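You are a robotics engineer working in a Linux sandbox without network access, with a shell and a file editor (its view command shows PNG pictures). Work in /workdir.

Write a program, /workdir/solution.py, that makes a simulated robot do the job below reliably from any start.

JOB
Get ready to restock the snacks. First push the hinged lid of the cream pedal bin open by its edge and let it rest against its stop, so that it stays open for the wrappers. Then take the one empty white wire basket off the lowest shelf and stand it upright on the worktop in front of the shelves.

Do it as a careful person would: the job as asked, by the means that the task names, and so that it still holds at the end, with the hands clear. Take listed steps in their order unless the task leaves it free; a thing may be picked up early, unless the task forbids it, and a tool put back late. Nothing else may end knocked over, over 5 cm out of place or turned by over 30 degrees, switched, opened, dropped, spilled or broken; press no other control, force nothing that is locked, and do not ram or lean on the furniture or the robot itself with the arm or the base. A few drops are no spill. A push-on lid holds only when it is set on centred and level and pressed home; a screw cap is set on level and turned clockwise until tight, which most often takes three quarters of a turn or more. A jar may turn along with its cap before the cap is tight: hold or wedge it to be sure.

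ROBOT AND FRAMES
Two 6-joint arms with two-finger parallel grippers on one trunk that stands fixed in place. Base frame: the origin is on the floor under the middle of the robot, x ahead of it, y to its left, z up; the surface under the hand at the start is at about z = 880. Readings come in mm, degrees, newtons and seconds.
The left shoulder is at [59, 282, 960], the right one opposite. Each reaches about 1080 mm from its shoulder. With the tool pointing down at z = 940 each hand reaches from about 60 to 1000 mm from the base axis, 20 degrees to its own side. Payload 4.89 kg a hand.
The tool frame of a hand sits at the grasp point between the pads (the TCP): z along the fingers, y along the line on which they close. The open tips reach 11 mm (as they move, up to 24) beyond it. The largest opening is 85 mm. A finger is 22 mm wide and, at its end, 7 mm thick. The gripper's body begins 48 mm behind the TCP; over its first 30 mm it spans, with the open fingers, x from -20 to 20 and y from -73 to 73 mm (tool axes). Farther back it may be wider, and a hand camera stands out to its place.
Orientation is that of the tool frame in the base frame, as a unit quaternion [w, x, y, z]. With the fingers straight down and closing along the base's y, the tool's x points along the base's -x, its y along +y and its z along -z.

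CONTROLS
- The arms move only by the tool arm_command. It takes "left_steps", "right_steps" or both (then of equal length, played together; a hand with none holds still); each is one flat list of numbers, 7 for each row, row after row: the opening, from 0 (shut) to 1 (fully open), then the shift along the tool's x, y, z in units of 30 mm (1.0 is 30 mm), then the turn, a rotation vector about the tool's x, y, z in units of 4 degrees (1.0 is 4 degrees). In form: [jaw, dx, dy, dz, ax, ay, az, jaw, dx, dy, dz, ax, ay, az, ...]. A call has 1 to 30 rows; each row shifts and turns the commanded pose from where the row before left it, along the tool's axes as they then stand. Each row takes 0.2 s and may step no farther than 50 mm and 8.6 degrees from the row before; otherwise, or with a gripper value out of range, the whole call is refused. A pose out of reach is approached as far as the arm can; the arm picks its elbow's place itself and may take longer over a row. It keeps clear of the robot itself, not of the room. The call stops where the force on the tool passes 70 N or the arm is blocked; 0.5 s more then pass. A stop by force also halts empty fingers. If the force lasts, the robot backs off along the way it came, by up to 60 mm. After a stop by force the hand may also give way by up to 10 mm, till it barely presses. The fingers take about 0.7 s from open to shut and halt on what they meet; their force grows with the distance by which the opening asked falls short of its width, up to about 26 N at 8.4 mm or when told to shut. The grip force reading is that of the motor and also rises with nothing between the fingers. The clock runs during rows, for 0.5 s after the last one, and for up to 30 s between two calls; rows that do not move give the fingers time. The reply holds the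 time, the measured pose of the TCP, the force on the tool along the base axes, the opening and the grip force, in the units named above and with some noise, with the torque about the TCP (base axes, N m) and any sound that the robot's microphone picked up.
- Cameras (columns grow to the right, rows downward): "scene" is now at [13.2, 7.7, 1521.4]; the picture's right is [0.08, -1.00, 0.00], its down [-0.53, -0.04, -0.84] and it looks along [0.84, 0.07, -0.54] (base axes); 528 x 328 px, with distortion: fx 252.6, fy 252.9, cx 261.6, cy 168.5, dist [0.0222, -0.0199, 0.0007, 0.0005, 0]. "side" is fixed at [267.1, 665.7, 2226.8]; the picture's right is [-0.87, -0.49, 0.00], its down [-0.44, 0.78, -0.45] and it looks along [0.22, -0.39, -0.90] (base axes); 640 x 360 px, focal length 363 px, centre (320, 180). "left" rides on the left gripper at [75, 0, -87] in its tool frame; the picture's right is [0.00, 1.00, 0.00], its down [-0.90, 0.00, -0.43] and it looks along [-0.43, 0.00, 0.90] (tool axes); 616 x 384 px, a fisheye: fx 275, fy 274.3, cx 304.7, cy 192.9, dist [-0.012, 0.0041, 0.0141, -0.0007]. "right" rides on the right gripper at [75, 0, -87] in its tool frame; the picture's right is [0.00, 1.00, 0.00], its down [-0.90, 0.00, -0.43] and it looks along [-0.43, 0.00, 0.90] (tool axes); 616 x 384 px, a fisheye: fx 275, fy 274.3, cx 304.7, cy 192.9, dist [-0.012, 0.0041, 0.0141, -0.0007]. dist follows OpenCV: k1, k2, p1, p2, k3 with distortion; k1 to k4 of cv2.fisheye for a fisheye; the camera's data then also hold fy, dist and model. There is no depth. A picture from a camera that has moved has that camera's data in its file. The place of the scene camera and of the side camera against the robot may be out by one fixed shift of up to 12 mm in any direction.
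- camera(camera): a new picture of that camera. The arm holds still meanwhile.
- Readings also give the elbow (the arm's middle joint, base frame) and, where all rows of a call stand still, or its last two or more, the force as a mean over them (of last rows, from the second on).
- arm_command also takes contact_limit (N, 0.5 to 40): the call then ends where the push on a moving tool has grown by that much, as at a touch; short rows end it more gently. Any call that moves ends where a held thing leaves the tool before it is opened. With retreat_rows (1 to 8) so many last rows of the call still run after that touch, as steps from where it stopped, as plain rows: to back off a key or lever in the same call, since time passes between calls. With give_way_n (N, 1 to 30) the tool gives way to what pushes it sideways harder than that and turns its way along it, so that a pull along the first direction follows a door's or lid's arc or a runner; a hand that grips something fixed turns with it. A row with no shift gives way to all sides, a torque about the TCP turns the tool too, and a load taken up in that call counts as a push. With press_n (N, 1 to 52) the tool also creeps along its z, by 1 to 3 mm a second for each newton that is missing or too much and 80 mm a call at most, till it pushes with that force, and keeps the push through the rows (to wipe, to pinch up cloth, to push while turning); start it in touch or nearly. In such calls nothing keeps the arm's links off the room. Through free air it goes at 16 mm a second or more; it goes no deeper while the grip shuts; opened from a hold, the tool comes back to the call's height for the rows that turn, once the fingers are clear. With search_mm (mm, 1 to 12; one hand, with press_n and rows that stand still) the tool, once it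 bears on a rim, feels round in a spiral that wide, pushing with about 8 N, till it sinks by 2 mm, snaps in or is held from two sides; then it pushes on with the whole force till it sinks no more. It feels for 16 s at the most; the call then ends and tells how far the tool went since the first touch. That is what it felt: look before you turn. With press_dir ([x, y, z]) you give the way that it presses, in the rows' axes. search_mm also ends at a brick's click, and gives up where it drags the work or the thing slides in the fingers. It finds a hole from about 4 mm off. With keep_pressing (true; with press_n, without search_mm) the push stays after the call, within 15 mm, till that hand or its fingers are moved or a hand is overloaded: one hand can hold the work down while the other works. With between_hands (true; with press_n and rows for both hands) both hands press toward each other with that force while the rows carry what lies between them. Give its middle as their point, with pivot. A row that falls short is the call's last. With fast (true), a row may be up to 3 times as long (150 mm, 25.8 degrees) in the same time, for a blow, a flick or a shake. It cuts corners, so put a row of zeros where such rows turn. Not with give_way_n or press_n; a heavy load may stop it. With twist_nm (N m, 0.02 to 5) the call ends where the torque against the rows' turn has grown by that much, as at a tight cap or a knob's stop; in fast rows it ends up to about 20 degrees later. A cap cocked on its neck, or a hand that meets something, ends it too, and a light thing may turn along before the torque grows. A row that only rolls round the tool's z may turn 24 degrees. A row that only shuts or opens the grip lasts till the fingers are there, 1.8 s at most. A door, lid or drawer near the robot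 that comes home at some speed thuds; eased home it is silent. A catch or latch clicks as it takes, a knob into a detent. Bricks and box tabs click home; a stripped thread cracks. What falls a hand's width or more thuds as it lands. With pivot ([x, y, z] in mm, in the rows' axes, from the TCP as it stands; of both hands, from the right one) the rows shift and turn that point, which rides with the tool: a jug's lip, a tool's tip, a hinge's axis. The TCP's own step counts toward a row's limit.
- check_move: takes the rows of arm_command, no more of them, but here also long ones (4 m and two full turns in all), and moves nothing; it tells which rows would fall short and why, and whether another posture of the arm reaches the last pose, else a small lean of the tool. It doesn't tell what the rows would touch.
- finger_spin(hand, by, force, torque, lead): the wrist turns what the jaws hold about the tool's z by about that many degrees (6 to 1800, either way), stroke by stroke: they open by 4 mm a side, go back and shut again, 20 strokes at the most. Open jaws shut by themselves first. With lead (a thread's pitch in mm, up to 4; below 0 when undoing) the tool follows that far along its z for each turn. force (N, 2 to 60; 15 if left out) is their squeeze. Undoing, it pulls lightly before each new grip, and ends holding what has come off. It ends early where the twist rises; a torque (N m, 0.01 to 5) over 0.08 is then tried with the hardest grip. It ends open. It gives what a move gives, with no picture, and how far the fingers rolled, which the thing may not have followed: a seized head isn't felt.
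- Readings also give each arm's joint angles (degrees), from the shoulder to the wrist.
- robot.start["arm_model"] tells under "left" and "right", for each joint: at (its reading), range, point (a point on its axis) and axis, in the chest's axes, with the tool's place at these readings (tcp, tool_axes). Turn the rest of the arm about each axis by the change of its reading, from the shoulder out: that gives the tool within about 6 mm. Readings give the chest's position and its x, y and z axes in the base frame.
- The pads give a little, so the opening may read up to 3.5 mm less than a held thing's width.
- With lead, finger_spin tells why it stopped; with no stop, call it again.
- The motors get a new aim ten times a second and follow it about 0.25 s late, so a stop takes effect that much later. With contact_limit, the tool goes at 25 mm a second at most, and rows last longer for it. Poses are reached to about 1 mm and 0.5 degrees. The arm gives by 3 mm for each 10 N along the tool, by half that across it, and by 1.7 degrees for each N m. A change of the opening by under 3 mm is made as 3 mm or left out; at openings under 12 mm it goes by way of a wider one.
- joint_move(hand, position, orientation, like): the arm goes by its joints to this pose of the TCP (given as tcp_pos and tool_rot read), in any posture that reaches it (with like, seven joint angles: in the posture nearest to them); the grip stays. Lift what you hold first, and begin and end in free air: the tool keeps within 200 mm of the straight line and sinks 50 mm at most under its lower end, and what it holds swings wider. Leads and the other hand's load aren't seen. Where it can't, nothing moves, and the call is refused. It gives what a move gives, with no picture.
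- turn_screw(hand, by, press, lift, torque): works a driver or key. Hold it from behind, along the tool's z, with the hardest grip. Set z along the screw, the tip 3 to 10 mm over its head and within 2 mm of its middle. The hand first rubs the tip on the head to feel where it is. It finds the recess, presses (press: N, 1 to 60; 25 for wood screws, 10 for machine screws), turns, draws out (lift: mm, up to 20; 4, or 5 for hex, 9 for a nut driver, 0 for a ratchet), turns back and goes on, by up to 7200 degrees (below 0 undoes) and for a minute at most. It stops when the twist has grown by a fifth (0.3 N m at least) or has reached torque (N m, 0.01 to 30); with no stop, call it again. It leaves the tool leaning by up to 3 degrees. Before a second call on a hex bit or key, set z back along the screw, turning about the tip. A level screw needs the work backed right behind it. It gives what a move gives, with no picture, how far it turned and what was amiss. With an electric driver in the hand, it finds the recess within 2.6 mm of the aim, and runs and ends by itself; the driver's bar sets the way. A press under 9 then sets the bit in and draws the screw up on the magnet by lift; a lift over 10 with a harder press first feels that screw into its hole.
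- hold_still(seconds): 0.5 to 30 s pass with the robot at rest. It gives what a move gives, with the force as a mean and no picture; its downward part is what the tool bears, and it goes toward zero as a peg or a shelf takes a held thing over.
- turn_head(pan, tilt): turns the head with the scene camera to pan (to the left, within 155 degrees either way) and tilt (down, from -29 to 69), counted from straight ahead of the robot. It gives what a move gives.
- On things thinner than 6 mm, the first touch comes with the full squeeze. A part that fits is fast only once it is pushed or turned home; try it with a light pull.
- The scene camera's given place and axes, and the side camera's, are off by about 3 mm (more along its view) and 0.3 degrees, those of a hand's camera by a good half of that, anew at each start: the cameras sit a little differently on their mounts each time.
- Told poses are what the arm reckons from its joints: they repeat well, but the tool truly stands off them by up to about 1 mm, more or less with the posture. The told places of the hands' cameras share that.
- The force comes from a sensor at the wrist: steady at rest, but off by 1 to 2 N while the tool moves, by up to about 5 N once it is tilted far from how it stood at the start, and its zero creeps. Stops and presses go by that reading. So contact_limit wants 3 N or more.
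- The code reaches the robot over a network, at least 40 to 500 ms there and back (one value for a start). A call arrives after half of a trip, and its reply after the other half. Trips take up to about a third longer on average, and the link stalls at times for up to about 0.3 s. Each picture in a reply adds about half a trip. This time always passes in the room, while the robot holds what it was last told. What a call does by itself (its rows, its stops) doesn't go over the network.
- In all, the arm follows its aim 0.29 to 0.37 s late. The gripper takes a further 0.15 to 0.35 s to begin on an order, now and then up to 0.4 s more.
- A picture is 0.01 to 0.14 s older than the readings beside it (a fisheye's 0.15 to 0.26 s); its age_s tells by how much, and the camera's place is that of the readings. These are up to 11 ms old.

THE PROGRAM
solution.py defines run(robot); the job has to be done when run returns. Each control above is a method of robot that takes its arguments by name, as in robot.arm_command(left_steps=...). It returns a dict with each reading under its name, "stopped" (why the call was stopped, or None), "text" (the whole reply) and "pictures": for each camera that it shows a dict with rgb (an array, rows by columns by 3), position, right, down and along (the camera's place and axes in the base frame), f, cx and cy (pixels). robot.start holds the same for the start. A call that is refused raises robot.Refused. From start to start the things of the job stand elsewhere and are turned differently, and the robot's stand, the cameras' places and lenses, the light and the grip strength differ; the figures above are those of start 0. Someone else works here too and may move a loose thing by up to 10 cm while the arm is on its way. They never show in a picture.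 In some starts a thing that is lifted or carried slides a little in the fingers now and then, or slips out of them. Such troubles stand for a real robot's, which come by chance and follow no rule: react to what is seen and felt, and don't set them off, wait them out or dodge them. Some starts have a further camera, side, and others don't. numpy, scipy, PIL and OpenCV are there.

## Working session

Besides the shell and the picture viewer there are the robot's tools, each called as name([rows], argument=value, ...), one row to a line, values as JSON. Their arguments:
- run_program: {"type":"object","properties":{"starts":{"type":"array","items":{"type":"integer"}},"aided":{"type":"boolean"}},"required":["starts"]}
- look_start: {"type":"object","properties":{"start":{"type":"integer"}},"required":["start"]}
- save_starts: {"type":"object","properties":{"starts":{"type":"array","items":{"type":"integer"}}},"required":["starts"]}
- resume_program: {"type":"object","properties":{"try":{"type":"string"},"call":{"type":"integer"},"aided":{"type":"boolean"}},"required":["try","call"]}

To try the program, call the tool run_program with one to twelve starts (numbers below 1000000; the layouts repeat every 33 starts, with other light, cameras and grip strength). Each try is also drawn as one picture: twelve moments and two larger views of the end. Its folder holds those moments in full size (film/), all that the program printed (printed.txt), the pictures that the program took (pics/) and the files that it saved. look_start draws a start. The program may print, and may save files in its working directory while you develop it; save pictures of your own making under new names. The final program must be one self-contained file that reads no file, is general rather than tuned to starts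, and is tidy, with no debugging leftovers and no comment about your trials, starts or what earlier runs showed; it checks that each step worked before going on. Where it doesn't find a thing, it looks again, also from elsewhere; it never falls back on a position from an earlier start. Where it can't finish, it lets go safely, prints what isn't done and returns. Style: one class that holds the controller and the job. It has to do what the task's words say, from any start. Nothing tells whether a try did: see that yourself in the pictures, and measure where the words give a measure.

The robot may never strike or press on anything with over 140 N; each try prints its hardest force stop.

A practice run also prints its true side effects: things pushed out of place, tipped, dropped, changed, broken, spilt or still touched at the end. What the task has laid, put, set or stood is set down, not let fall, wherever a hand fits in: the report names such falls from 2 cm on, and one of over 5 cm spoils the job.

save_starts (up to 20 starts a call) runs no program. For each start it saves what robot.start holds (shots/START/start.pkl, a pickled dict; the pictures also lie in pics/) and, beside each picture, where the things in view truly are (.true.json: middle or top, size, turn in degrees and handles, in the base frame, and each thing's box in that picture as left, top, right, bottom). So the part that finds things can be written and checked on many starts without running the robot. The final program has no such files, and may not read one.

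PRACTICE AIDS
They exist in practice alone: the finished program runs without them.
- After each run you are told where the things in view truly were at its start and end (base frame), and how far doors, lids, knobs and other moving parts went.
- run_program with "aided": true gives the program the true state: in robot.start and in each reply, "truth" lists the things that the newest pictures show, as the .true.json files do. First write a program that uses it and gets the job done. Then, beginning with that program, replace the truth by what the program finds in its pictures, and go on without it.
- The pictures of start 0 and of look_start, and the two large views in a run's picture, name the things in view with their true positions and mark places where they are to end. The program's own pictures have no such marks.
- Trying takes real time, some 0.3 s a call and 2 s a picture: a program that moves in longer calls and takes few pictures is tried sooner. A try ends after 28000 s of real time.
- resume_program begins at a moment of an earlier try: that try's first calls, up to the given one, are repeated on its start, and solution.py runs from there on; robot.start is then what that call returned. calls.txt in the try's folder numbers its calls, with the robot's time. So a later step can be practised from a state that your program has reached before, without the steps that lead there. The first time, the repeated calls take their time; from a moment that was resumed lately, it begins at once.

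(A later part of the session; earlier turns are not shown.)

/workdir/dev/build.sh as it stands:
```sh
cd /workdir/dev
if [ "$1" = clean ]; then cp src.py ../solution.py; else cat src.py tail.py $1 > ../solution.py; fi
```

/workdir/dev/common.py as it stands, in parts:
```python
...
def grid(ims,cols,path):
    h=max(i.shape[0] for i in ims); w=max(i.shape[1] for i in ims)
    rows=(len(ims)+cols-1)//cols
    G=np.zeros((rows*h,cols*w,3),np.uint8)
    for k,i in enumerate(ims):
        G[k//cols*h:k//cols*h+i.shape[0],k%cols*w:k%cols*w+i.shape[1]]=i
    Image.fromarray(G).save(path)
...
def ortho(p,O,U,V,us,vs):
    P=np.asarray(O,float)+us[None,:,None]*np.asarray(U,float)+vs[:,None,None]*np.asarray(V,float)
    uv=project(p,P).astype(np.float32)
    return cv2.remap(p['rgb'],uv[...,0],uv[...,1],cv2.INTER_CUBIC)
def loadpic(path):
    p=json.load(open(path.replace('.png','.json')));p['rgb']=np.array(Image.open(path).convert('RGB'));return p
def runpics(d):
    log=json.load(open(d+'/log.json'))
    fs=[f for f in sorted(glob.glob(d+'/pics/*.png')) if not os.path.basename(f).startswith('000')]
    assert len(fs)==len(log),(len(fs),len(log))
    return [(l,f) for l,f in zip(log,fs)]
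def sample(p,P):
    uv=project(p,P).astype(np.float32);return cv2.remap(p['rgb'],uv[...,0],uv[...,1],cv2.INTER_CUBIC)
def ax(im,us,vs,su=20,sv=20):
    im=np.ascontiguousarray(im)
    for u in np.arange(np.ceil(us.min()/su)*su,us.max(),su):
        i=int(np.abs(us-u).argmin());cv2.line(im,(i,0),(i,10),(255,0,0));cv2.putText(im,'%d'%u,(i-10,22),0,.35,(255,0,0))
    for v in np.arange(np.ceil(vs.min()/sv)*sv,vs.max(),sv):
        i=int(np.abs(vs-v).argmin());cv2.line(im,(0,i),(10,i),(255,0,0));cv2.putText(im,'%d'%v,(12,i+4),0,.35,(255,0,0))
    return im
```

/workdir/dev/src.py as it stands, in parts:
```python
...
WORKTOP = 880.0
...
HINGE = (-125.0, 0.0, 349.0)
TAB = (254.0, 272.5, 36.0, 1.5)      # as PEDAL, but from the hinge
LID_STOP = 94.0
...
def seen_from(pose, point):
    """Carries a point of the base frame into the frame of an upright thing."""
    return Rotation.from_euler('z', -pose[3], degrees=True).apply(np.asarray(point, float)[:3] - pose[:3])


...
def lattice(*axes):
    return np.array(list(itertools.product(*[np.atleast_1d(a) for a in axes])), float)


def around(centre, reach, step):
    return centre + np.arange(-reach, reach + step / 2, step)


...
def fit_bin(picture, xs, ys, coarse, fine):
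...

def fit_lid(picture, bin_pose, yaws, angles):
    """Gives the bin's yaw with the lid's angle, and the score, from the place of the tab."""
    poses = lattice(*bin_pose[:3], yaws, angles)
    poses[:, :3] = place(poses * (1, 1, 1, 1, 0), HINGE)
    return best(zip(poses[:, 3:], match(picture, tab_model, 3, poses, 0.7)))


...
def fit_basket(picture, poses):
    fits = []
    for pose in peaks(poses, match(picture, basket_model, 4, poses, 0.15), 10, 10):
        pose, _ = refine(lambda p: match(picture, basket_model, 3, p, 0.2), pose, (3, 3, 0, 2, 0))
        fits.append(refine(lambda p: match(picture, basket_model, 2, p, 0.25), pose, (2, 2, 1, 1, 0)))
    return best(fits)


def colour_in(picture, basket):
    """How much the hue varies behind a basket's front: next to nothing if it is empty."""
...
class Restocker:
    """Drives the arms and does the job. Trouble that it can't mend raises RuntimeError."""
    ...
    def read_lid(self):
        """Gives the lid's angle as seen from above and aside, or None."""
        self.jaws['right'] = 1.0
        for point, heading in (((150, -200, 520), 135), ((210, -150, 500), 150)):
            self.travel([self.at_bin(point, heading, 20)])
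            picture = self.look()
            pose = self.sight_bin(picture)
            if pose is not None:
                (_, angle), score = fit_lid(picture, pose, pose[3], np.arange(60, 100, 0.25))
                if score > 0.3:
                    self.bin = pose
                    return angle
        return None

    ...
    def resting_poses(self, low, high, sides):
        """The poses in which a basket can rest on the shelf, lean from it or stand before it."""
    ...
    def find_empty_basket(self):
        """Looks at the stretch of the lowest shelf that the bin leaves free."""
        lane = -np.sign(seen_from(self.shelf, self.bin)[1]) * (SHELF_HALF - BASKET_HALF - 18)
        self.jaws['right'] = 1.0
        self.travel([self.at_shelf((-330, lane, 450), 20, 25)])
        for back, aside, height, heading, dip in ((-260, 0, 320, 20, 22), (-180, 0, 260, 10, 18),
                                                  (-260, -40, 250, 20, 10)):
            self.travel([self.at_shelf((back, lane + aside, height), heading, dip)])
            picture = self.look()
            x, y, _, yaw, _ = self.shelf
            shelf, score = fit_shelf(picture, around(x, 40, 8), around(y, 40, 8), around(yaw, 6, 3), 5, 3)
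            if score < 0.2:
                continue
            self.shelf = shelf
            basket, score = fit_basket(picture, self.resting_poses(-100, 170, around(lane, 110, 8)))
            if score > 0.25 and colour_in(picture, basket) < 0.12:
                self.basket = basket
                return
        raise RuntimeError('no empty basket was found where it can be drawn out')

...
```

run_program(starts=[0,12,1], aided=true)

```text
start 0: the program ran to its end; ended at 88 s after 31 calls; force stops 0; side effects: none; picture: runs/008_start0/film.png
truly, at the start (base frame, mm): pedal bin lid middle [660.0, 219.0, 1243.0], turned to -0.0 degrees (shut 0.0, open 94.0); fruit snack basket middle [1008.0, -113.0, 995.0], turned -93.0 degrees; pedal bin middle [660.0, 220.0, 1052.0], turned 0.0 degrees; jar lid middle [800.0, -330.0, 972.0], turned -80.0 degrees; pedal middle [660.0, 70.0, 919.0], turned to -0.0 degrees (shut 0.0, open 6.0); popping corn jar middle [800.0, -330.0, 927.0], turned -80.0 degrees
truly, at the end (base frame, mm): pedal bin lid middle [660.0, 368.0, 1354.0], turned to 94.0 degrees (shut 0.0, open 94.0); fruit snack basket middle [767.0, -114.0, 955.0], turned -93.0 degrees; worktop in front of the shelves top [685.0, 100.0, 880.0], turned -90.0 degrees; pedal middle [660.0, 70.0, 919.0], turned to -0.0 degrees (shut 0.0, open 6.0); jar lid middle [800.0, -330.0, 972.0], turned -80.0 degrees; pedal bin middle [660.0, 220.0, 1052.0], turned 0.0 degrees; popping corn jar middle [800.0, -330.0, 927.0], turned -80.0 degrees; jar lid middle [959.0, 57.0, 1041.0], turned -86.0 degrees
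truly, parts that move: pedal bin lid turns from 0 (shut) to 94 (open) degrees: -0 at the start, -0 to 94 on the way, 94 at the end; pedal turns from 0 (shut) to 6 (open) degrees: -0 at the start, -0 to -0 on the way, -0 at the end; dial turns from 0 (shut) to 355 (open) degrees: 0 at the start, 0 to 0 on the way, 0 at the end; top right pantry counter drawer slides from 0 (shut) to 705 (open) mm: 0 at the start, 0 to 0 on the way, 0 at the end
. ] F [1.8, -3.5, -0.7] open 0.0  
42.5 read_lid<open_lid [459.7, 74.5, 1399.8] err [-0.7 -0.  -0.2] F [2.6, -2.1, -0.8] open 85.1  
   look 4 read_lid<open_lid TRUE bin [660.0, 220.0] 0.0 lid 94.0 rim [916.0, -108.0, 1068.0] -93.0 0
      fit_bin [658. 216. 880.   0.   0.] 0.306329260933005
      fit_lid [-91.   97.5] 0.3305040881110142
46.4 find_empty_basket<fetch_basket [585.5, -101.0, 1330.0] err [0.2 0.7 0. ] F [1.1, -2.2, -0.5] open 85.1  
48.2 find_empty_basket<fetch_basket [655.2, -102.1, 1199.6] err [-0.   0.5 -0.4] F [1.4, -2.2, 0.3] open 85.1  
   look 5 find_empty_basket<fetch_basket TRUE bin [660.0, 220.0] 0.0 lid 94.0 rim [916.0, -108.0, 1068.0] -93.0 0
      fit_shelf [925.  100.  880.   -0.2   0. ] 0.40037329986732023
      fit_basket [ 917.9 -107.7 1064.8   -2.2    0. ] 0.7393141307141835
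      colour_in 0.05075696483254433
51.5 grip_basket<fetch_basket [842.6, -108.7, 1071.1] err [-0.3 -1.3  0.3] F [0.5, -3.0, -0.4] open 34.3  
   look 6 sight_basket<grip_basket TRUE bin [660.0, 220.0] 0.0 lid 94.0 rim [916.0, -108.0, 1068.0] -93.0 0
      fit_basket [ 918.1 -108.4 1067.    -3.     0. ] 0.7126061582869464
56.6 grip_basket<fetch_basket [918.3, -108.6, 1067.2] err [ 0.2 -0.2  0.2] F [0.5, -2.9, -1.0] open 34.3  
59.1 set_jaws<grip_basket [918.3, -108.6, 1067.1] err  F [0.4, -2.8, -0.5] open 4.4  
   look 7 sight_basket<grip_basket TRUE bin [660.0, 220.0] 0.0 lid 94.0 rim [916.0, -108.0, 1068.0] -93.0 0
      fit_basket [ 917.1 -107.4 1067.    -2.8    0. ] 0.47379540089283634
65.3 carry_basket<fetch_basket [816.5, -108.2, 1071.1] err [ 0.4 -0.   0.1] F [1.3, -2.7, -0.9] open 4.4  
69.7 carry_basket<fetch_basket [751.8, -108.4, 1020.9] err [ 0.6 -0.5  1.7] F [1.7, -3.6, 4.3] open 4.4  
75.7 carry_basket<fetch_basket [624.7, -108.8, 1017.5] err [ 0.5 -1.5 -0.7] F [2.1, -1.6, 0.8] open 4.4  
81.2 release_basket<fetch_basket [674.7, -109.1, 1027.9] err [ 0.1 -0.1  1.2] F [2.0, -4.5, 4.8] open 4.4  
84.2 set_jaws<release_basket [674.7, -109.0, 1027.9] err  F [-0.1, -2.9, -1.3] open 34.1  
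86.0 draw_back<watch_basket [584.2, -108.1, 1026.5] err [-0.5  0.4 -1.4] F [1.4, -3.1, -0.3] open 34.1  
87.5 watch_basket<fetch_basket [564.7, -108.6, 1117.7] err [-0.   0.  -0.2] F [1.1, -1.4, -0.5] open 34.1  
   look 8 sight_basket<watch_basket TRUE bin [660.0, 220.0] 0.0 lid 94.0 rim [675.0, -109.0, 1028.0] -93.0 0
      fit_basket [ 676.6 -108.1 1026.2   -3.2    0. ] 0.531001226408273
Done: the bin's lid is open and the empty basket stands on the worktop.

start 12: the program ran to its end; ended at 107 s after 32 calls; force stops 0; side effects: none; picture: runs/008_start12/film.png
truly, at the start (base frame, mm): pedal bin lid middle [660.0, 119.0, 1243.0], turned to -0.0 degrees (shut 0.0, open 94.0); fruit snack basket middle [1162.0, -214.0, 995.0], turned -90.0 degrees; worktop in front of the shelves top [685.0, 0.0, 880.0], turned -90.0 degrees; pedal bin middle [660.0, 120.0, 1052.0], turned 0.0 degrees; jar lid middle [800.0, -430.0, 972.0], turned -80.0 degrees; pedal middle [660.0, -30.0, 919.0], turned to -0.0 degrees (shut 0.0, open 6.0); kitchen scale tare button middle [764.0, 435.0, 899.0], slid to -0.0 (shut 0.0, open 2.0); popping corn jar middle [800.0, -430.0, 927.0], turned -80.0 degrees
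truly, at the end (base frame, mm): pedal bin lid middle [660.0, 268.0, 1354.0], turned to 94.0 degrees (shut 0.0, open 94.0); fruit snack basket middle [766.0, -209.0, 955.0], turned -89.0 degrees; worktop in front of the shelves top [685.0, 0.0, 880.0], turned -90.0 degrees; pedal middle [660.0, -30.0, 919.0], turned to -0.0 degrees (shut 0.0, open 6.0); jar lid middle [800.0, -430.0, 972.0], turned -80.0 degrees; pedal bin middle [660.0, 120.0, 1052.0], turned 0.0 degrees; popping corn jar middle [800.0, -430.0, 927.0], turned -80.0 degrees
truly, parts that move: pedal bin lid turns from 0 (shut) to 94 (open) degrees: -0 at the start, -0 to 94 on the way, 94 at the end; pedal turns from 0 (shut) to 6 (open) degrees: -0 at the start, -0 to -0 on the way, -0 at the end; kitchen scale tare button slides from 0 (shut) to 2 (open) mm: -0 at the start, -0 to -0 on the way, -0 at the end; dial turns from 0 (shut) to 355 (open) degrees: 0 at the start, 0 to 0 on the way, 0 at the end; top right pantry counter drawer slides from 0 (shut) to 705 (open) mm: 0 at the start, 0 to 0 on the way, 0 at the end
_lid [-90.5  95.5] 0.5944675901461065
47.8 find_empty_basket<fetch_basket [588.1, -224.8, 1330.6] err [0.2 0.1 0.6] F [-2.7, -2.3, -0.1] open 85.1  
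49.7 find_empty_basket<fetch_basket [657.0, -224.2, 1199.0] err [-0.9  0.1 -1. ] F [-2.4, -2.8, 0.0] open 85.1  
   look 5 find_empty_basket<fetch_basket TRUE bin [660.0, 120.0] 0.0 lid 94.0 rim [1070.0, -214.0, 1068.0] -90.0 0
      fit_shelf [925.   -4.  880.   -0.5   0. ] 0.41828590424329726
      fit_basket [1070.5 -213.3 1068.8    1.     0. ] 0.42371032948725673
      colour_in 0.05937839299440384
53.5 grip_basket<fetch_basket [848.8, -210.6, 1075.6] err [0.6 0.7 0.8] F [-2.8, -2.7, 0.1] open 33.7  
   look 6 sight_basket<grip_basket TRUE bin [660.0, 120.0] 0.0 lid 94.0 rim [1070.0, -214.0, 1068.0] -90.0 0
      fit_basket [1071.9 -213.7 1069.2    0.8    0. ] 0.7096658798254089
62.1 grip_basket<fetch_basket [1002.1, -212.5, 1075.0] err [ 0.2  0.6 -0.2] F [-3.2, -2.5, -0.1] open 33.7  
   look 7 sight_basket<grip_basket TRUE bin [660.0, 120.0] 0.0 lid 94.0 rim [1070.0, -214.0, 1068.0] -90.0 0
      fit_basket [1069.2 -212.6 1070.    -0.2    0. ] 0.6997549821639839
67.1 grip_basket<fetch_basket [1068.8, -213.6, 1070.2] err [-0.4 -1.   0.2] F [-3.1, -2.9, 0.1] open 33.7  
69.8 set_jaws<grip_basket [1069.0, -213.6, 1069.7] err  F [-3.1, -2.9, 0.5] open 4.3  
   look 8 sight_basket<grip_basket TRUE bin [660.0, 120.0] 0.0 lid 94.0 rim [1070.0, -214.0, 1069.0] -90.0 0
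      fit_basket [1069.2 -212.7 1070.8   -0.2    0. ] 0.4846586995892595
82.6 carry_basket<fetch_basket [815.8, -210.1, 1071.0] err [0.6 1.3 0. ] F [-2.7, -2.6, -2.5] open 4.3  
87.1 carry_basket<fetch_basket [749.7, -210.3, 1021.8] err [-0.6  0.5  2.6] F [-1.3, -2.9, 3.2] open 4.3  
93.3 carry_basket<fetch_basket [623.5, -209.2, 1016.6] err [ 0.2  0.5 -1.6] F [-1.0, -3.1, 0.1] open 4.3  
99.0 release_basket<fetch_basket [672.8, -209.7, 1028.0] err [-0.6 -0.1  1.3] F [-4.4, -2.3, 5.9] open 4.3  
102.8 set_jaws<release_basket [672.8, -209.7, 1028.1] err  F [-3.5, -2.9, -0.3] open 34.0  
104.8 draw_back<watch_basket [583.1, -209.0, 1026.1] err [ 0.3 -0.5 -2. ] F [-2.2, -2.7, -0.3] open 34.0  
106.5 watch_basket<fetch_basket [562.1, -208.6, 1117.9] err [-0.7  0.1 -0.1] F [-2.4, -2.0, -0.1] open 34.0  
   look 9 sight_basket<watch_basket TRUE bin [660.0, 120.0] 0.0 lid 94.0 rim [673.0, -210.0, 1028.0] -89.0 0
      fit_basket [ 674.7 -208.7 1030.5    0.8    0. ] 0.6158365244890378
Done: the bin's lid is open and the empty basket stands on the worktop.

start 1: the program ran to its end; ended at 87 s after 30 calls; force stops 0; side effects: none; picture: runs/008_start1/film.png
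truly, at the start (base frame, mm): pedal bin lid middle [560.0, 119.0, 1243.0], turned to -0.0 degrees (shut 0.0, open 94.0); fruit snack basket middle [902.0, -213.0, 993.0], turned -93.0 degrees; worktop in front of the shelves top [585.0, 0.0, 880.0], turned -90.0 degrees; jar lid middle [700.0, -430.0, 972.0], turned -80.0 degrees; pedal bin middle [560.0, 120.0, 1052.0], turned 0.0 degrees; popping corn jar middle [700.0, -430.0, 927.0], turned -80.0 degrees; pedal middle [560.0, -30.0, 919.0], turned to -0.0 degrees (shut 0.0, open 6.0); chopped peanut jar middle [878.0, -53.0, 1236.0], turned -90.0 degrees; wooden jar lid middle [878.0, -53.0, 1286.0], turned -90.0 degrees; almond jar middle [955.0, -239.0, 1259.0], turned -90.0 degrees
truly, at the end (base frame, mm): pedal bin lid middle [560.0, 268.0, 1354.0], turned to 94.0 degrees (shut 0.0, open 94.0); fruit snack basket middle [665.0, -211.0, 955.0], turned -92.0 degrees; worktop in front of the shelves top [585.0, 0.0, 880.0], turned -90.0 degrees; pedal middle [560.0, -30.0, 919.0], turned to -0.0 degrees (shut 0.0, open 6.0); jar lid middle [700.0, -430.0, 972.0], turned -80.0 degrees; pedal bin middle [560.0, 120.0, 1052.0], turned 0.0 degrees; popping corn jar middle [700.0, -430.0, 927.0], turned -80.0 degrees; jar lid middle [854.0, -43.0, 1041.0], turned -85.0 degrees
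truly, parts that move: pedal bin lid turns from 0 (shut) to 94 (open) degrees: -0 at the start, -0 to 94 on the way, 94 at the end; pedal turns from 0 (shut) to 6 (open) degrees: -0 at the start, -0 to -0 on the way, -0 at the end; dial turns from 0 (shut) to 355 (open) degrees: 0 at the start, 0 to 0 on the way, 0 at the end; top right pantry counter drawer slides from 0 (shut) to 705 (open) mm: 0 at the start, 0 to 0 on the way, 0 at the end
 err [ 0.3  0.6 -0.2] F [5.9, -1.0, 3.1] open 0.0  
41.1 read_lid<open_lid [355.7, -29.3, 1399.8] err [-0.7 -0.8 -0.2] F [5.3, 0.2, 1.7] open 85.2  
   look 4 read_lid<open_lid TRUE bin [560.0, 120.0] 0.0 lid 94.0 rim [807.0, -209.0, 1063.0] -93.0 2
      fit_bin [559. 119. 880.   0.   0.] 0.3580050057586302
      fit_lid [-91.  95.] 0.7367821833620777
45.1 find_empty_basket<fetch_basket [508.5, -223.9, 1330.2] err [-0.8 -0.2  0.2] F [4.4, 0.1, 2.1] open 85.2  
46.9 find_empty_basket<fetch_basket [578.3, -223.9, 1199.8] err [-0.9  0.7 -0.2] F [4.5, -0.5, 3.0] open 85.2  
   look 5 find_empty_basket<fetch_basket TRUE bin [560.0, 120.0] 0.0 lid 94.0 rim [807.0, -209.0, 1063.0] -93.0 2
      fit_shelf [827.   -2.  880.   -0.5   0. ] 0.4223724121537747
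      fit_basket [ 801.7 -207.8 1067.8   -3.2    0. ] 0.5499110691967946
      colour_in 0.03936465457081795
50.0 grip_basket<fetch_basket [726.8, -207.5, 1073.2] err [ 0.1 -0.4 -0.5] F [4.4, -2.3, 3.0] open 34.0  
   look 6 sight_basket<grip_basket TRUE bin [560.0, 120.0] 0.0 lid 94.0 rim [807.0, -209.0, 1063.0] -93.0 2
      fit_basket [ 810.6 -211.  1065.8   -2.8    0. ] 0.6333707504711183
55.5 grip_basket<fetch_basket [810.6, -210.8, 1066.3] err [-0.   0.2  0.5] F [4.2, -1.0, 2.1] open 34.0  
58.1 set_jaws<grip_basket [810.9, -210.8, 1065.8] err  F [4.2, -1.7, 2.5] open 4.4  
   look 7 sight_basket<grip_basket TRUE bin [560.0, 120.0] 0.0 lid 94.0 rim [809.0, -209.0, 1065.0] -92.0 1
      fit_basket [ 811.8 -210.  1068.2   -2.2    0. ] 0.4827118075127764
64.0 carry_basket<fetch_basket [717.2, -210.6, 1070.8] err [ 0.  -0.6 -0.2] F [4.2, -1.6, 1.2] open 4.4  
68.3 carry_basket<fetch_basket [652.3, -208.9, 1020.8] err [0.1 0.5 1.6] F [5.9, -2.8, 6.2] open 4.4  
74.4 carry_basket<fetch_basket [525.6, -208.5, 1018.0] err [ 0.3 -0.2 -0.2] F [5.2, -1.2, 4.1] open 4.4  
80.0 release_basket<fetch_basket [575.7, -208.8, 1027.9] err [0.2 0.1 1.2] F [5.8, -3.3, 8.8] open 4.4  
83.2 set_jaws<release_basket [575.8, -208.8, 1028.0] err  F [3.6, -1.3, 2.7] open 34.0  
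85.0 draw_back<watch_basket [485.2, -207.9, 1025.5] err [-0.6 -0.2 -2.5] F [4.1, -2.0, 1.7] open 34.0  
86.6 watch_basket<fetch_basket [465.3, -208.1, 1118.5] err [-0.4 -0.3  0.6] F [3.9, 0.0, 1.6] open 34.0  
   look 8 sight_basket<watch_basket TRUE bin [560.0, 120.0] 0.0 lid 94.0 rim [573.0, -207.0, 1028.0] -92.0 0
      fit_basket [ 574.4 -206.8 1029.    -2.8    0. ] 0.6816998632057484
Done: the bin's lid is open and the empty basket stands on the worktop.
```

```bash
cd /workdir; for s in 0 12 1; do echo == $s; head -28 runs/008_start$s/printed.txt; done; cd dev; python - <<'E'
from common import *
ims=[]
for s in (0,12,1):
    L=runpics(f'../runs/008_start{s}')
    for i in (1,3,4,5):
        ims.append(loadpic(L[i][1])['rgb'])
grid(ims[0::4]+ims[1::4]+ims[2::4]+ims[3::4],3,'a.png')
E
```

```text
== 0
2.9 survey<run [319.6, 469.9, 1259.6] err [-0.4 -0.1 -0.4] F [0.3, -0.6, 0.2] open 85.1  
   look 0 survey<run 
      fit_bin [658. 224. 880.   0.   0.] 0.7582932485451537
      fit_pedal [658. 224. 880. -92.   0.] 0.5072397390267127
      fit_shelf [918.  106.  880.   -0.8   0. ] 0.608830637121662
7.5 find_tab<open_lid [567.8, -63.4, 1194.7] err [-0.1 -0.4 -0.3] F [2.0, -3.5, -0.6] open 85.1  
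   look 1 find_tab<open_lid TRUE bin [660.0, 220.0] 0.0 lid -0.0 rim [916.0, -108.0, 1068.0] -93.0 0
      fit_bin [663. 221. 880.   0.   0.] 0.4418108222168
      fit_lid [-90.5   0. ] 0.7617519042968132
9.4 find_tab<open_lid [600.8, 12.4, 1194.7] err [-0.4  0.9 -0.3] F [1.8, -4.5, -0.5] open 85.1  
   look 2 find_tab<open_lid TRUE bin [660.0, 220.0] 0.0 lid -0.0 rim [916.0, -108.0, 1068.0] -93.0 0
      fit_bin [663. 221. 880.   0.   0.] 0.4261783101939862
      fit_lid [-91.   0.] 0.9169428758909541
12.7 set_jaws<reach_under_tab [600.8, 12.6, 1194.7] err  F [1.8, -4.3, -0.2] open 0.0  
16.2 reach_under_tab<open_lid [641.8, 62.3, 1199.6] err [-0.4 -0.  -0.2] F [2.2, -3.8, -0.9] open 0.0  
   look 3 reach_under_tab<open_lid TRUE bin [660.0, 220.0] 0.0 lid -0.0 rim [916.0, -108.0, 1068.0] -93.0 0
      fit_bin [662. 220. 880.   0.   0.] 0.30535149517623805
17.6 push_lid<open_lid [642.6, 61.7, 1200.2] err [ 0.4 -0.6  0.4] F [2.3, -3.9, -0.4] open 0.0  
39.0 push_lid<open_lid [558.2, 331.3, 1378.3] err [ 1.3 -1.3  0.5] F [2.6, -6.7, -0.3] open 0.0  
40.3 push_lid<open_lid [556.9, 262.6, 1378.3] err [-0.1  1.3  0. ] F [1.8, -3.5, -0.7] open 0.0  
42.5 read_lid<open_lid [459.7, 74.5, 1399.8] err [-0.7 -0.  -0.2] F [2.6, -2.1, -0.8] open 85.1  
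   look 4 read_lid<open_lid TRUE bin [660.0, 220.0] 0.0 lid 94.0 rim [916.0, -108.0, 1068.0] -93.0 0
      fit_bin [658. 216. 880.   0.   0.] 0.306329260933005
      fit_lid [-91.   97.5] 0.3305040881110142
46.4 find_empty_basket<fetch_basket [585.5, -101.0, 1330.0] err [0.2 0.7 0. ] F [1.1, -2.2, -0.5] open 85.1  
48.2 find_empty_basket<fetch_basket [655.2, -102.1, 1199.6] err [-0.   0.5 -0.4] F [1.4, -2.2, 0.3] open 85.1  
   look 5 find_empty_basket<fetch_basket TRUE bin [660.0, 220.0] 0.0 lid 94.0 rim [916.0, -108.0, 1068.0] -93.0 0
      fit_shelf [925.  100.  880.   -0.2   0. ] 0.40037329986732023
== 12
3.0 survey<run [319.5, 469.8, 1260.7] err [-0.5 -0.2  0.7] F [-0.3, -0.8, 0.3] open 85.1  
   look 0 survey<run 
      fit_bin [654. 110. 880.   0.   0.] 0.7735892516465637
      fit_pedal [ 654.  110.  880. -102.    0.] 0.5810328639868109
      fit_shelf [916.  -10.  880.    0.5   0. ] 0.6277048489003507
8.2 find_tab<open_lid [515.1, -157.3, 1195.4] err [-0.4 -0.3  0.4] F [-1.9, -3.8, -1.3] open 85.1  
   look 1 find_tab<open_lid TRUE bin [660.0, 120.0] 0.0 lid -0.0 rim [1070.0, -214.0, 1068.0] -90.0 0
      fit_bin [659. 121. 880.   0.   0.] 0.4242457119413814
      fit_lid [-92.   0.] 0.62256741921475
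10.5 find_tab<open_lid [591.7, -86.3, 1194.9] err [-0.   0.5 -0.1] F [-2.1, -3.6, -2.0] open 85.1  
   look 2 find_tab<open_lid TRUE bin [660.0, 120.0] 0.0 lid -0.0 rim [1070.0, -214.0, 1068.0] -90.0 0
      fit_bin [658. 121. 880.   0.   0.] 0.4044765939166387
      fit_lid [-90.5   0. ] 0.9034260008429806
14.1 set_jaws<reach_under_tab [591.6, -86.4, 1194.8] err  F [-2.1, -3.8, -1.9] open 0.0  
17.9 reach_under_tab<open_lid [638.6, -37.8, 1199.9] err [0.  0.1 0.1] F [-1.9, -3.4, -2.2] open 0.0  
   look 3 reach_under_tab<open_lid TRUE bin [660.0, 120.0] 0.0 lid -0.0 rim [1070.0, -214.0, 1068.0] -90.0 0
      fit_bin [658. 120. 880.   0.   0.] 0.2844500929550439
19.9 push_lid<open_lid [638.6, -37.8, 1199.9] err [0.  0.1 0.1] F [-1.9, -3.6, -1.7] open 0.0  
39.4 push_lid<open_lid [641.3, 235.3, 1479.2] err [ 0.3 -0.8  0.6] F [-1.9, -3.4, -2.6] open 0.0  
40.9 push_lid<open_lid [640.9, 166.0, 1479.1] err [ 0.2  0.7 -0.1] F [-1.9, -3.3, -2.5] open 0.0  
43.4 read_lid<open_lid [457.8, -28.5, 1399.8] err [ 1.1 -1.3 -0.2] F [-1.7, -2.7, -0.9] open 85.1  
   look 4 read_lid<open_lid TRUE bin [660.0, 120.0] 0.0 lid 94.0 rim [1070.0, -214.0, 1068.0] -90.0 0
      fit_bin [656. 118. 880.   0.   0.] 0.3244400490242907
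      fit_lid [-90.5  95.5] 0.5944675901461065
47.8 find_empty_basket<fetch_basket [588.1, -224.8, 1330.6] err [0.2 0.1 0.6] F [-2.7, -2.3, -0.1] open 85.1  
49.7 find_empty_basket<fetch_basket [657.0, -224.2, 1199.0] err [-0.9  0.1 -1. ] F [-2.4, -2.8, 0.0] open 85.1  
   look 5 find_empty_basket<fetch_basket TRUE bin [660.0, 120.0] 0.0 lid 94.0 rim [1070.0, -214.0, 1068.0] -90.0 0
      fit_shelf [925.   -4.  880.   -0.5   0. ] 0.41828590424329726
== 1
2.4 survey<run [319.8, 469.9, 1260.6] err [-0.2 -0.1  0.6] F [-0.6, -0.2, 0.0] open 85.2  
   look 0 survey<run 
      fit_bin [558. 116. 880.   0.   0.] 0.817930398470239
      fit_pedal [ 558.  116.  880. -100.    0.] 0.5429448873151026
      fit_shelf [842.  -16.  880.   -0.8   0. ] 0.5324027917609809
7.1 find_tab<open_lid [428.5, -155.5, 1194.8] err [-0.4  0.2 -0.2] F [5.6, -1.4, 2.9] open 85.2  
   look 1 find_tab<open_lid TRUE bin [560.0, 120.0] 0.0 lid -0.0 rim [807.0, -209.0, 1063.0] -93.0 2
      fit_bin [558. 116. 880.   0.   0.] 0.44588292634737314
      fit_lid [-92.5   0. ] 0.7270035257169092
9.0 find_tab<open_lid [489.2, -91.2, 1195.1] err [ 0.3 -0.   0.1] F [5.0, -0.3, 2.7] open 85.2  
   look 2 find_tab<open_lid TRUE bin [560.0, 120.0] 0.0 lid -0.0 rim [807.0, -209.0, 1063.0] -93.0 2
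      fit_bin [559. 118. 880.   0.   0.] 0.4248423122628182
      fit_lid [-91.   0.] 0.9164975586083743
12.6 set_jaws<reach_under_tab [489.2, -91.3, 1195.0] err  F [5.2, -0.4, 2.2] open 0.0  
16.4 reach_under_tab<open_lid [538.0, -41.1, 1200.0] err [-0.2 -0.4  0.2] F [5.5, -1.5, 2.2] open 0.0  
   look 3 reach_under_tab<open_lid TRUE bin [560.0, 120.0] 0.0 lid -0.0 rim [807.0, -209.0, 1063.0] -93.0 2
      fit_bin [559. 118. 880.   0.   0.] 0.31723093114799306
18.0 push_lid<open_lid [538.0, -41.1, 1200.1] err [-0.2 -0.4  0.3] F [5.4, -1.0, 2.2] open 0.0  
37.3 push_lid<open_lid [542.7, 233.1, 1479.2] err [-0.3 -0.2  0.6] F [5.1, -1.1, 2.9] open 0.0  
38.7 push_lid<open_lid [541.8, 163.7, 1479.0] err [ 0.3  0.6 -0.2] F [5.9, -1.0, 3.1] open 0.0  
41.1 read_lid<open_lid [355.7, -29.3, 1399.8] err [-0.7 -0.8 -0.2] F [5.3, 0.2, 1.7] open 85.2  
   look 4 read_lid<open_lid TRUE bin [560.0, 120.0] 0.0 lid 94.0 rim [807.0, -209.0, 1063.0] -93.0 2
      fit_bin [559. 119. 880.   0.   0.] 0.3580050057586302
      fit_lid [-91.  95.] 0.7367821833620777
45.1 find_empty_basket<fetch_basket [508.5, -223.9, 1330.2] err [-0.8 -0.2  0.2] F [4.4, 0.1, 2.1] open 85.2  
46.9 find_empty_basket<fetch_basket [578.3, -223.9, 1199.8] err [-0.9  0.7 -0.2] F [4.5, -0.5, 3.0] open 85.2  
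   look 5 find_empty_basket<fetch_basket TRUE bin [560.0, 120.0] 0.0 lid 94.0 rim [807.0, -209.0, 1063.0] -93.0 2
      fit_shelf [827.   -2.  880.   -0.5   0. ] 0.4223724121537747
```

View /workdir/dev/a.png

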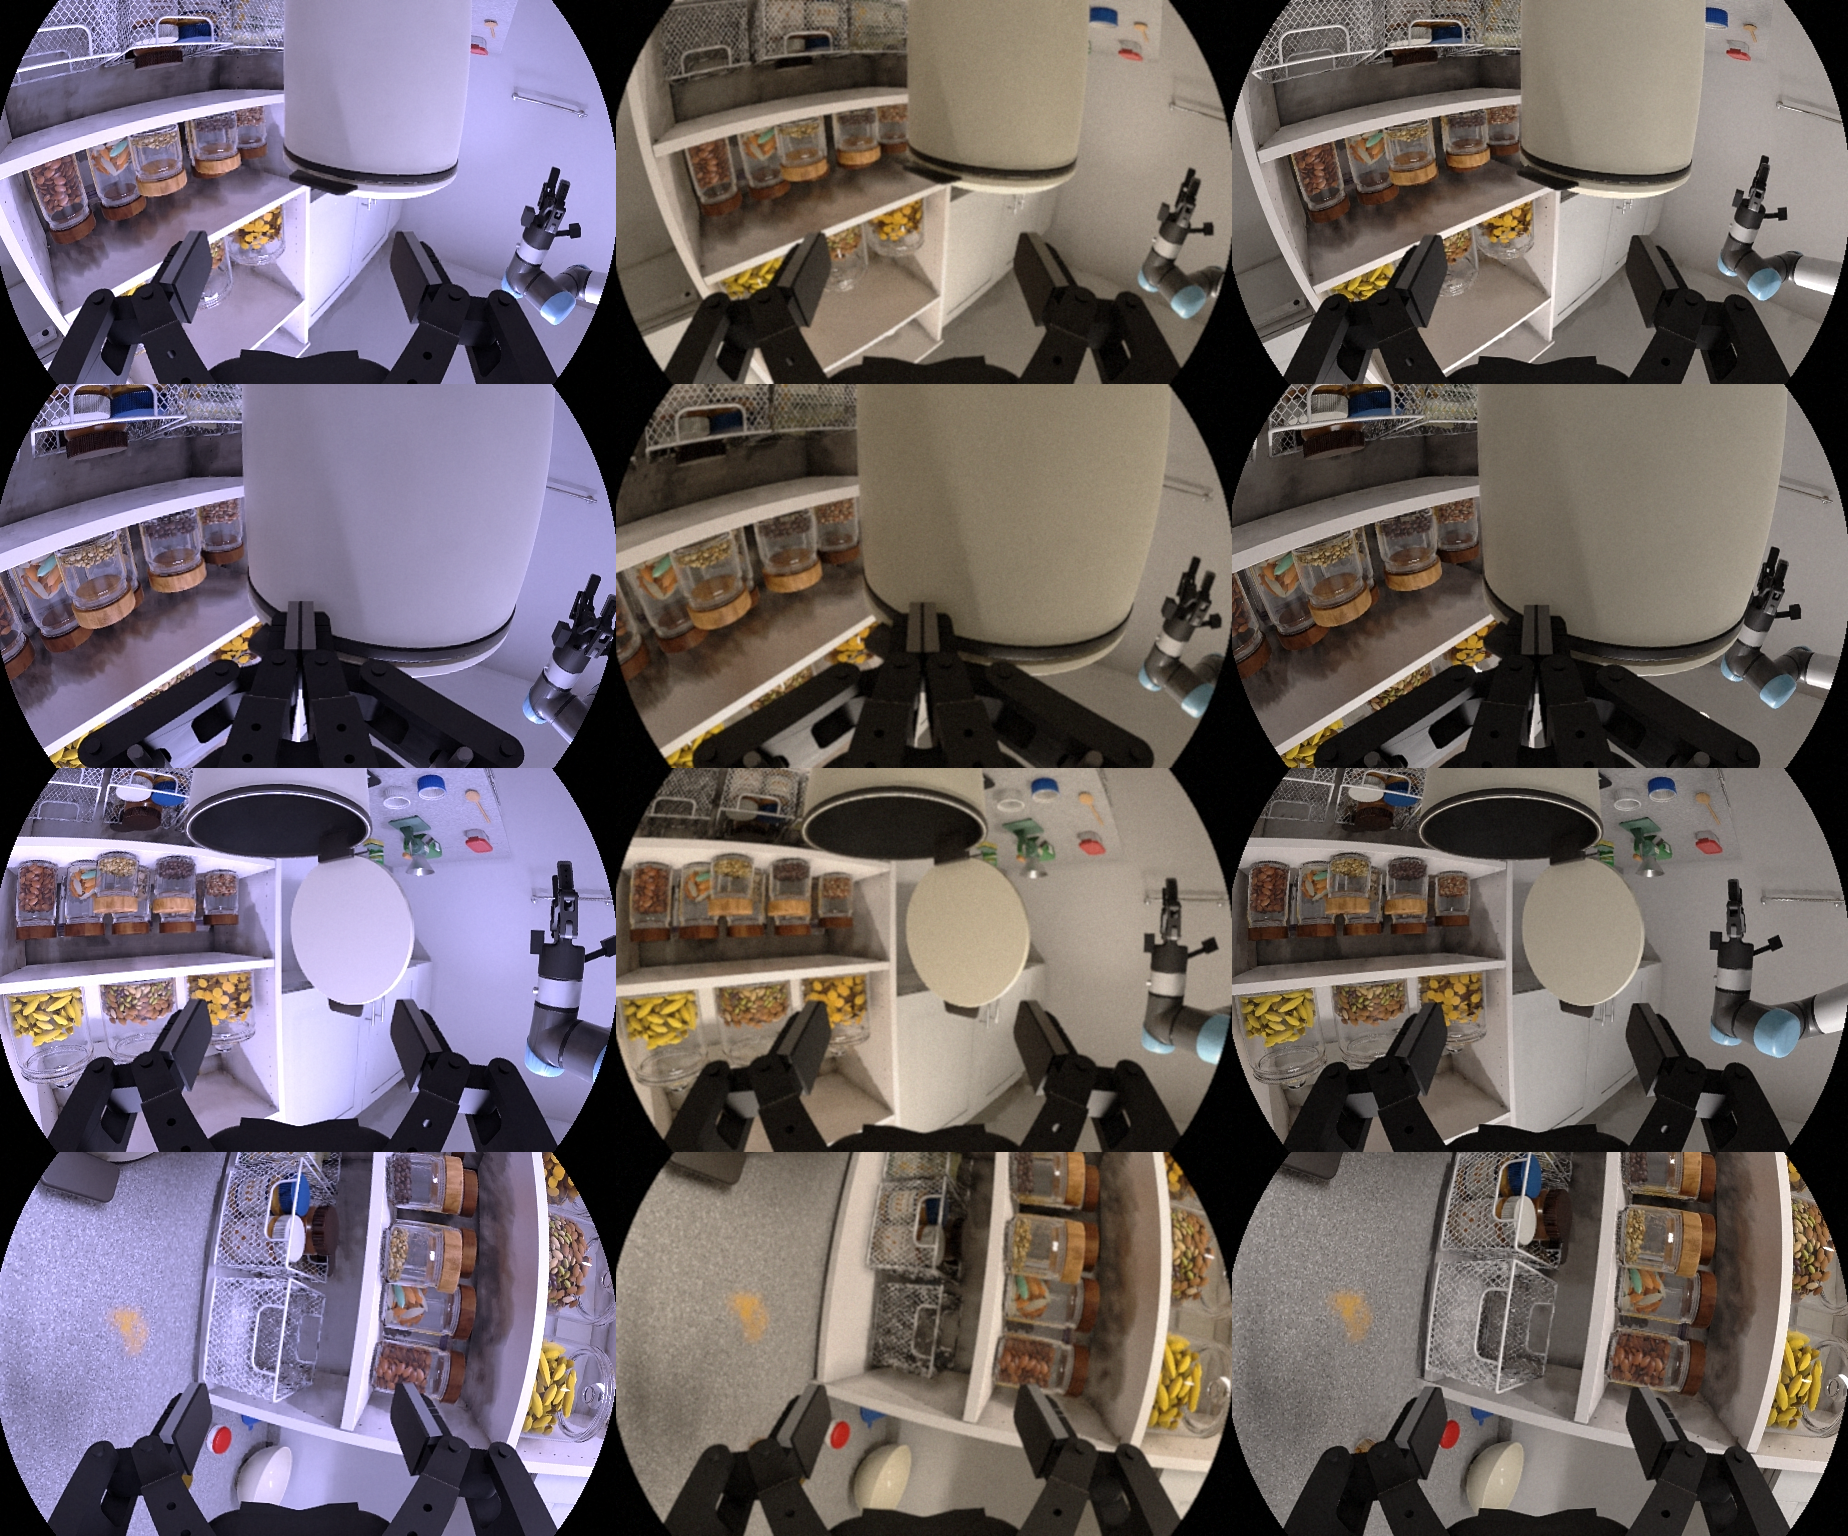

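```bash
cd /workdir/dev; cat > t14.py <<'E'
from common import *
ims=[];ims2=[]
for s in (0,12,1):
    L=runpics(f'../runs/008_start{s}');l,f=L[4];p=loadpic(f);c=l['T']['pedal bin']['centre']
    a=np.radians(np.arange(0,360,.6));r=np.arange(150,95,-.3)
    P=np.stack([c[0]+r[:,None]*np.cos(a),c[1]+r[:,None]*np.sin(a),1225+0*r[:,None]*a],-1)
    ims.append(ax(sample(p,P),np.degrees(a),r,30,10))
    us=np.arange(-150,150,.5);vs=np.arange(300,-10,-.5);t=np.radians(94)
    ims2.append(ax(ortho(p,(c[0],c[1]+125,1229),(1,0,0),(0,-np.cos(t),np.sin(t)),us,vs),us,vs))
grid(ims,3,'a.png');grid(ims2,3,'b.png')
A=np.array(Image.open('a.png'));B=np.array(Image.open('b.png'));Image.fromarray(np.vstack([A,B])).save('a.png')
E
python t14.py
```

```text
(no output)
```

View /workdir/dev/a.png

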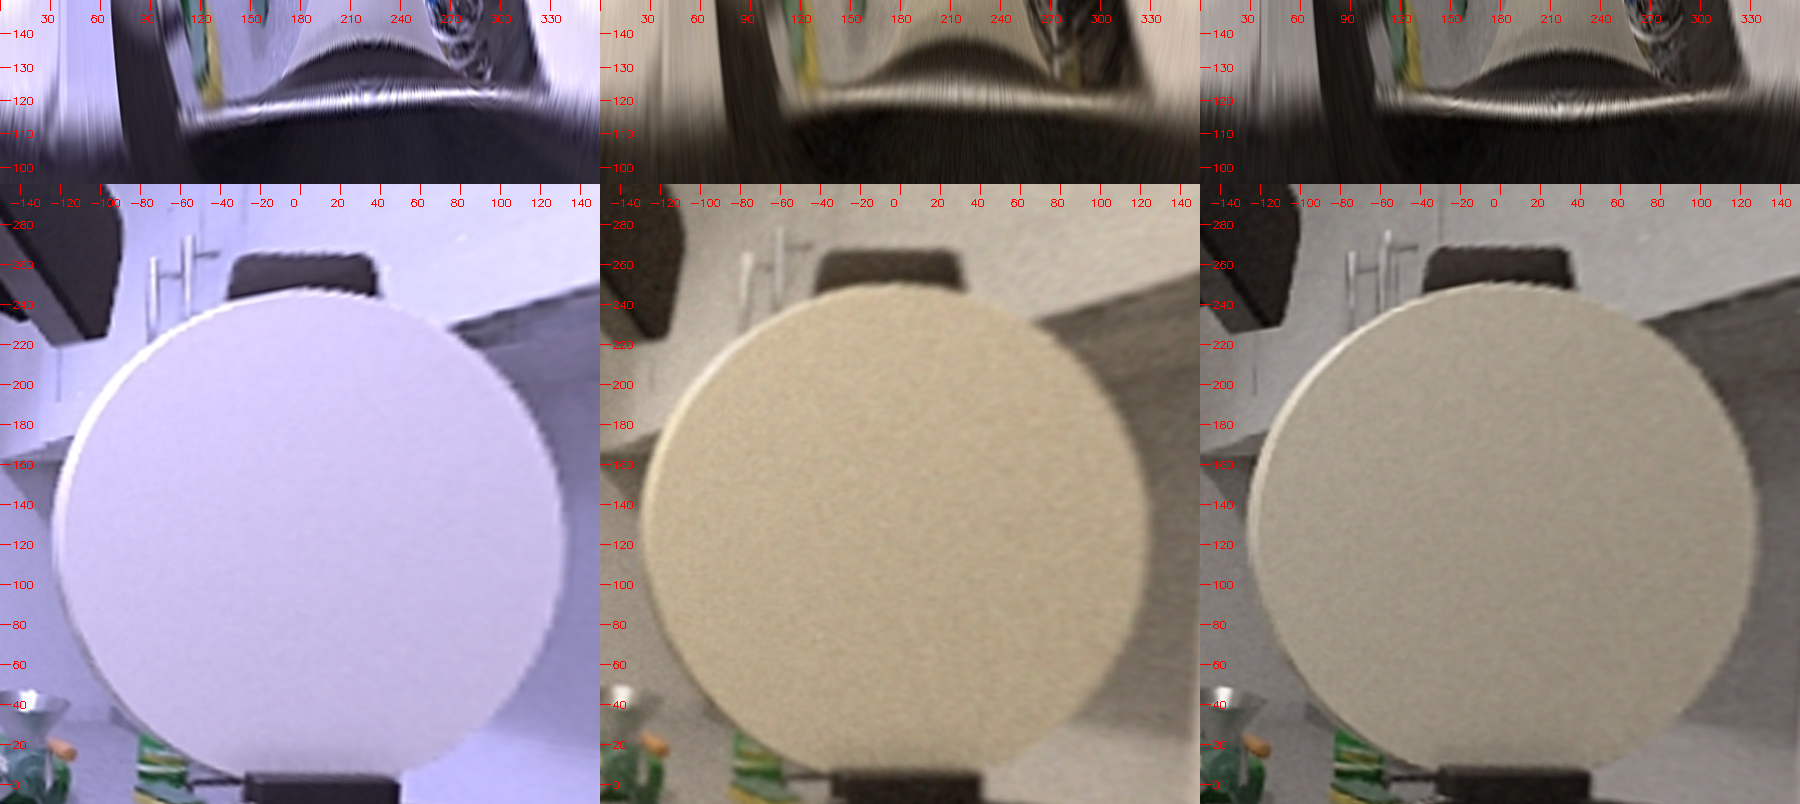

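```bash
cd /workdir/dev; python - <<'E'
s=open('src.py').read()
s=s.replace("""    poses = lattice(*bin_pose[:3], yaws, angles)
""","""    poses = lattice(*bin_pose[:2], around(WORKTOP, slack, 2), yaws, angles)
""").replace("def fit_lid(picture, bin_pose, yaws, angles):","def fit_lid(picture, bin_pose, yaws, angles, slack=0):")
s=s.replace("np.arange(60, 100, 0.25))","np.arange(60, 102, 0.25), 6)")
open('src.py','w').write(s)
E
cat > t15.py <<'E'
from common import runpics,loadpic
import src
from src import *
np.set_printoptions(precision=2,suppress=True,linewidth=200)
D=[]
for s in (0,12,1):
    L=runpics(f'../runs/008_start{s}')
    for i in (1,2,4):
        l,f=L[i];p=loadpic(f);c=l['T']['pedal bin']['centre']
        b,sc=fit_bin(p,around(c[0],30,6),around(c[1],30,6),4,2);D.append((i,p,b))
for T in ((254,272.5,36,1.5),(252,270,35.5,2.5),(252,270,35.5,3.5),(252,269,35,3.5),(252,271,35.5,2.5)):
    src.TAB=T;out=[]
    for i,p,b in D:
        if i<4:(y,_),sc=fit_lid(p,b,around(-90,20,.5),0)
        else:(_,y),sc=fit_lid(p,b,-90.5,np.arange(60,102,.25),6)
        out.append(f'{y:.1f}/{sc:.2f}')
    print(T,*out)
E
python t15.py
```

```text
(254, 272.5, 36, 1.5) -90.5/0.76 -91.0/0.92 94.2/0.72 -92.0/0.63 -90.5/0.91 94.8/0.72 -92.5/0.73 -91.0/0.92 94.0/0.82
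(252, 270, 35.5, 2.5) -90.0/0.73 -90.5/0.90 93.5/0.81 -91.5/0.64 -90.0/0.89 94.5/0.72 -91.5/0.72 -90.5/0.90 93.8/0.81
(252, 270, 35.5, 3.5) -89.5/0.77 -90.0/0.91 93.2/0.81 -90.5/0.64 -89.5/0.90 94.5/0.72 -91.0/0.74 -90.0/0.91 93.8/0.81
(252, 269, 35, 3.5) -89.5/0.74 -90.0/0.89 93.2/0.80 -91.0/0.65 -89.5/0.88 94.5/0.72 -91.0/0.74 -90.0/0.89 93.8/0.81
(252, 271, 35.5, 2.5) -90.0/0.76 -90.5/0.91 93.8/0.79 -91.5/0.65 -90.0/0.90 94.8/0.72 -92.0/0.74 -90.5/0.91 94.0/0.82
```

```bash
cd /workdir/dev; sed -i 's/^TAB = (254.0, 272.5, 36.0, 1.5)  /TAB = (252.0, 271.0, 35.5, 3.0)  /' src.py; grep -n "^TAB" src.py; cat > t16.py <<'E'
from common import runpics,loadpic,glob
import src,sys,json
from src import *
np.set_printoptions(precision=1,suppress=True,linewidth=200)
class F: start={}
for d in sorted(sum([glob.glob(f'../runs/{a}*') for a in sys.argv[1:]],[])):
    L=runpics(d)
    for k,(l,f) in enumerate(L):
        if not l['tag'].startswith('find_empty'):continue
        p=loadpic(f);r=Restocker(F);r.shelf=np.array(L[-1][0]['est']['shelf']);out=[]
        for lane in (-212,0):
            b,sc=fit_basket(p,r.resting_poses(-100,170,around(lane,104,8)))
            out.append(f'{seen_from(r.shelf,b)} {sc:.2f} colour {colour_in(p,b):.3f}')
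        print(d,*out)
E
python t16.py 008
```

```text
19:TAB = (252.0, 271.0, 35.5, 3.0)      # as PEDAL, but from the hinge
../runs/008_start0 [  -6.3 -207.7  184.8] 0.74 colour 0.051 [-15.3  -7.7 183. ] 0.61 colour 0.486
../runs/008_start1 [ -23.1 -206.   187.5] 0.55 colour 0.039 [-11.8  -2.9 181.8] 0.60 colour 0.537
../runs/008_start12 [ 148.7 -208.2  188.2] 0.42 colour 0.059 [ 83.5  -0.8 188.2] 0.61 colour 0.300
```

```bash
cd /workdir/dev; sed -i 's/colour_in(picture, basket) < 0.12/colour_in(picture, basket) < 0.15/' src.py; sh build.sh
```

```text
(no output)
```

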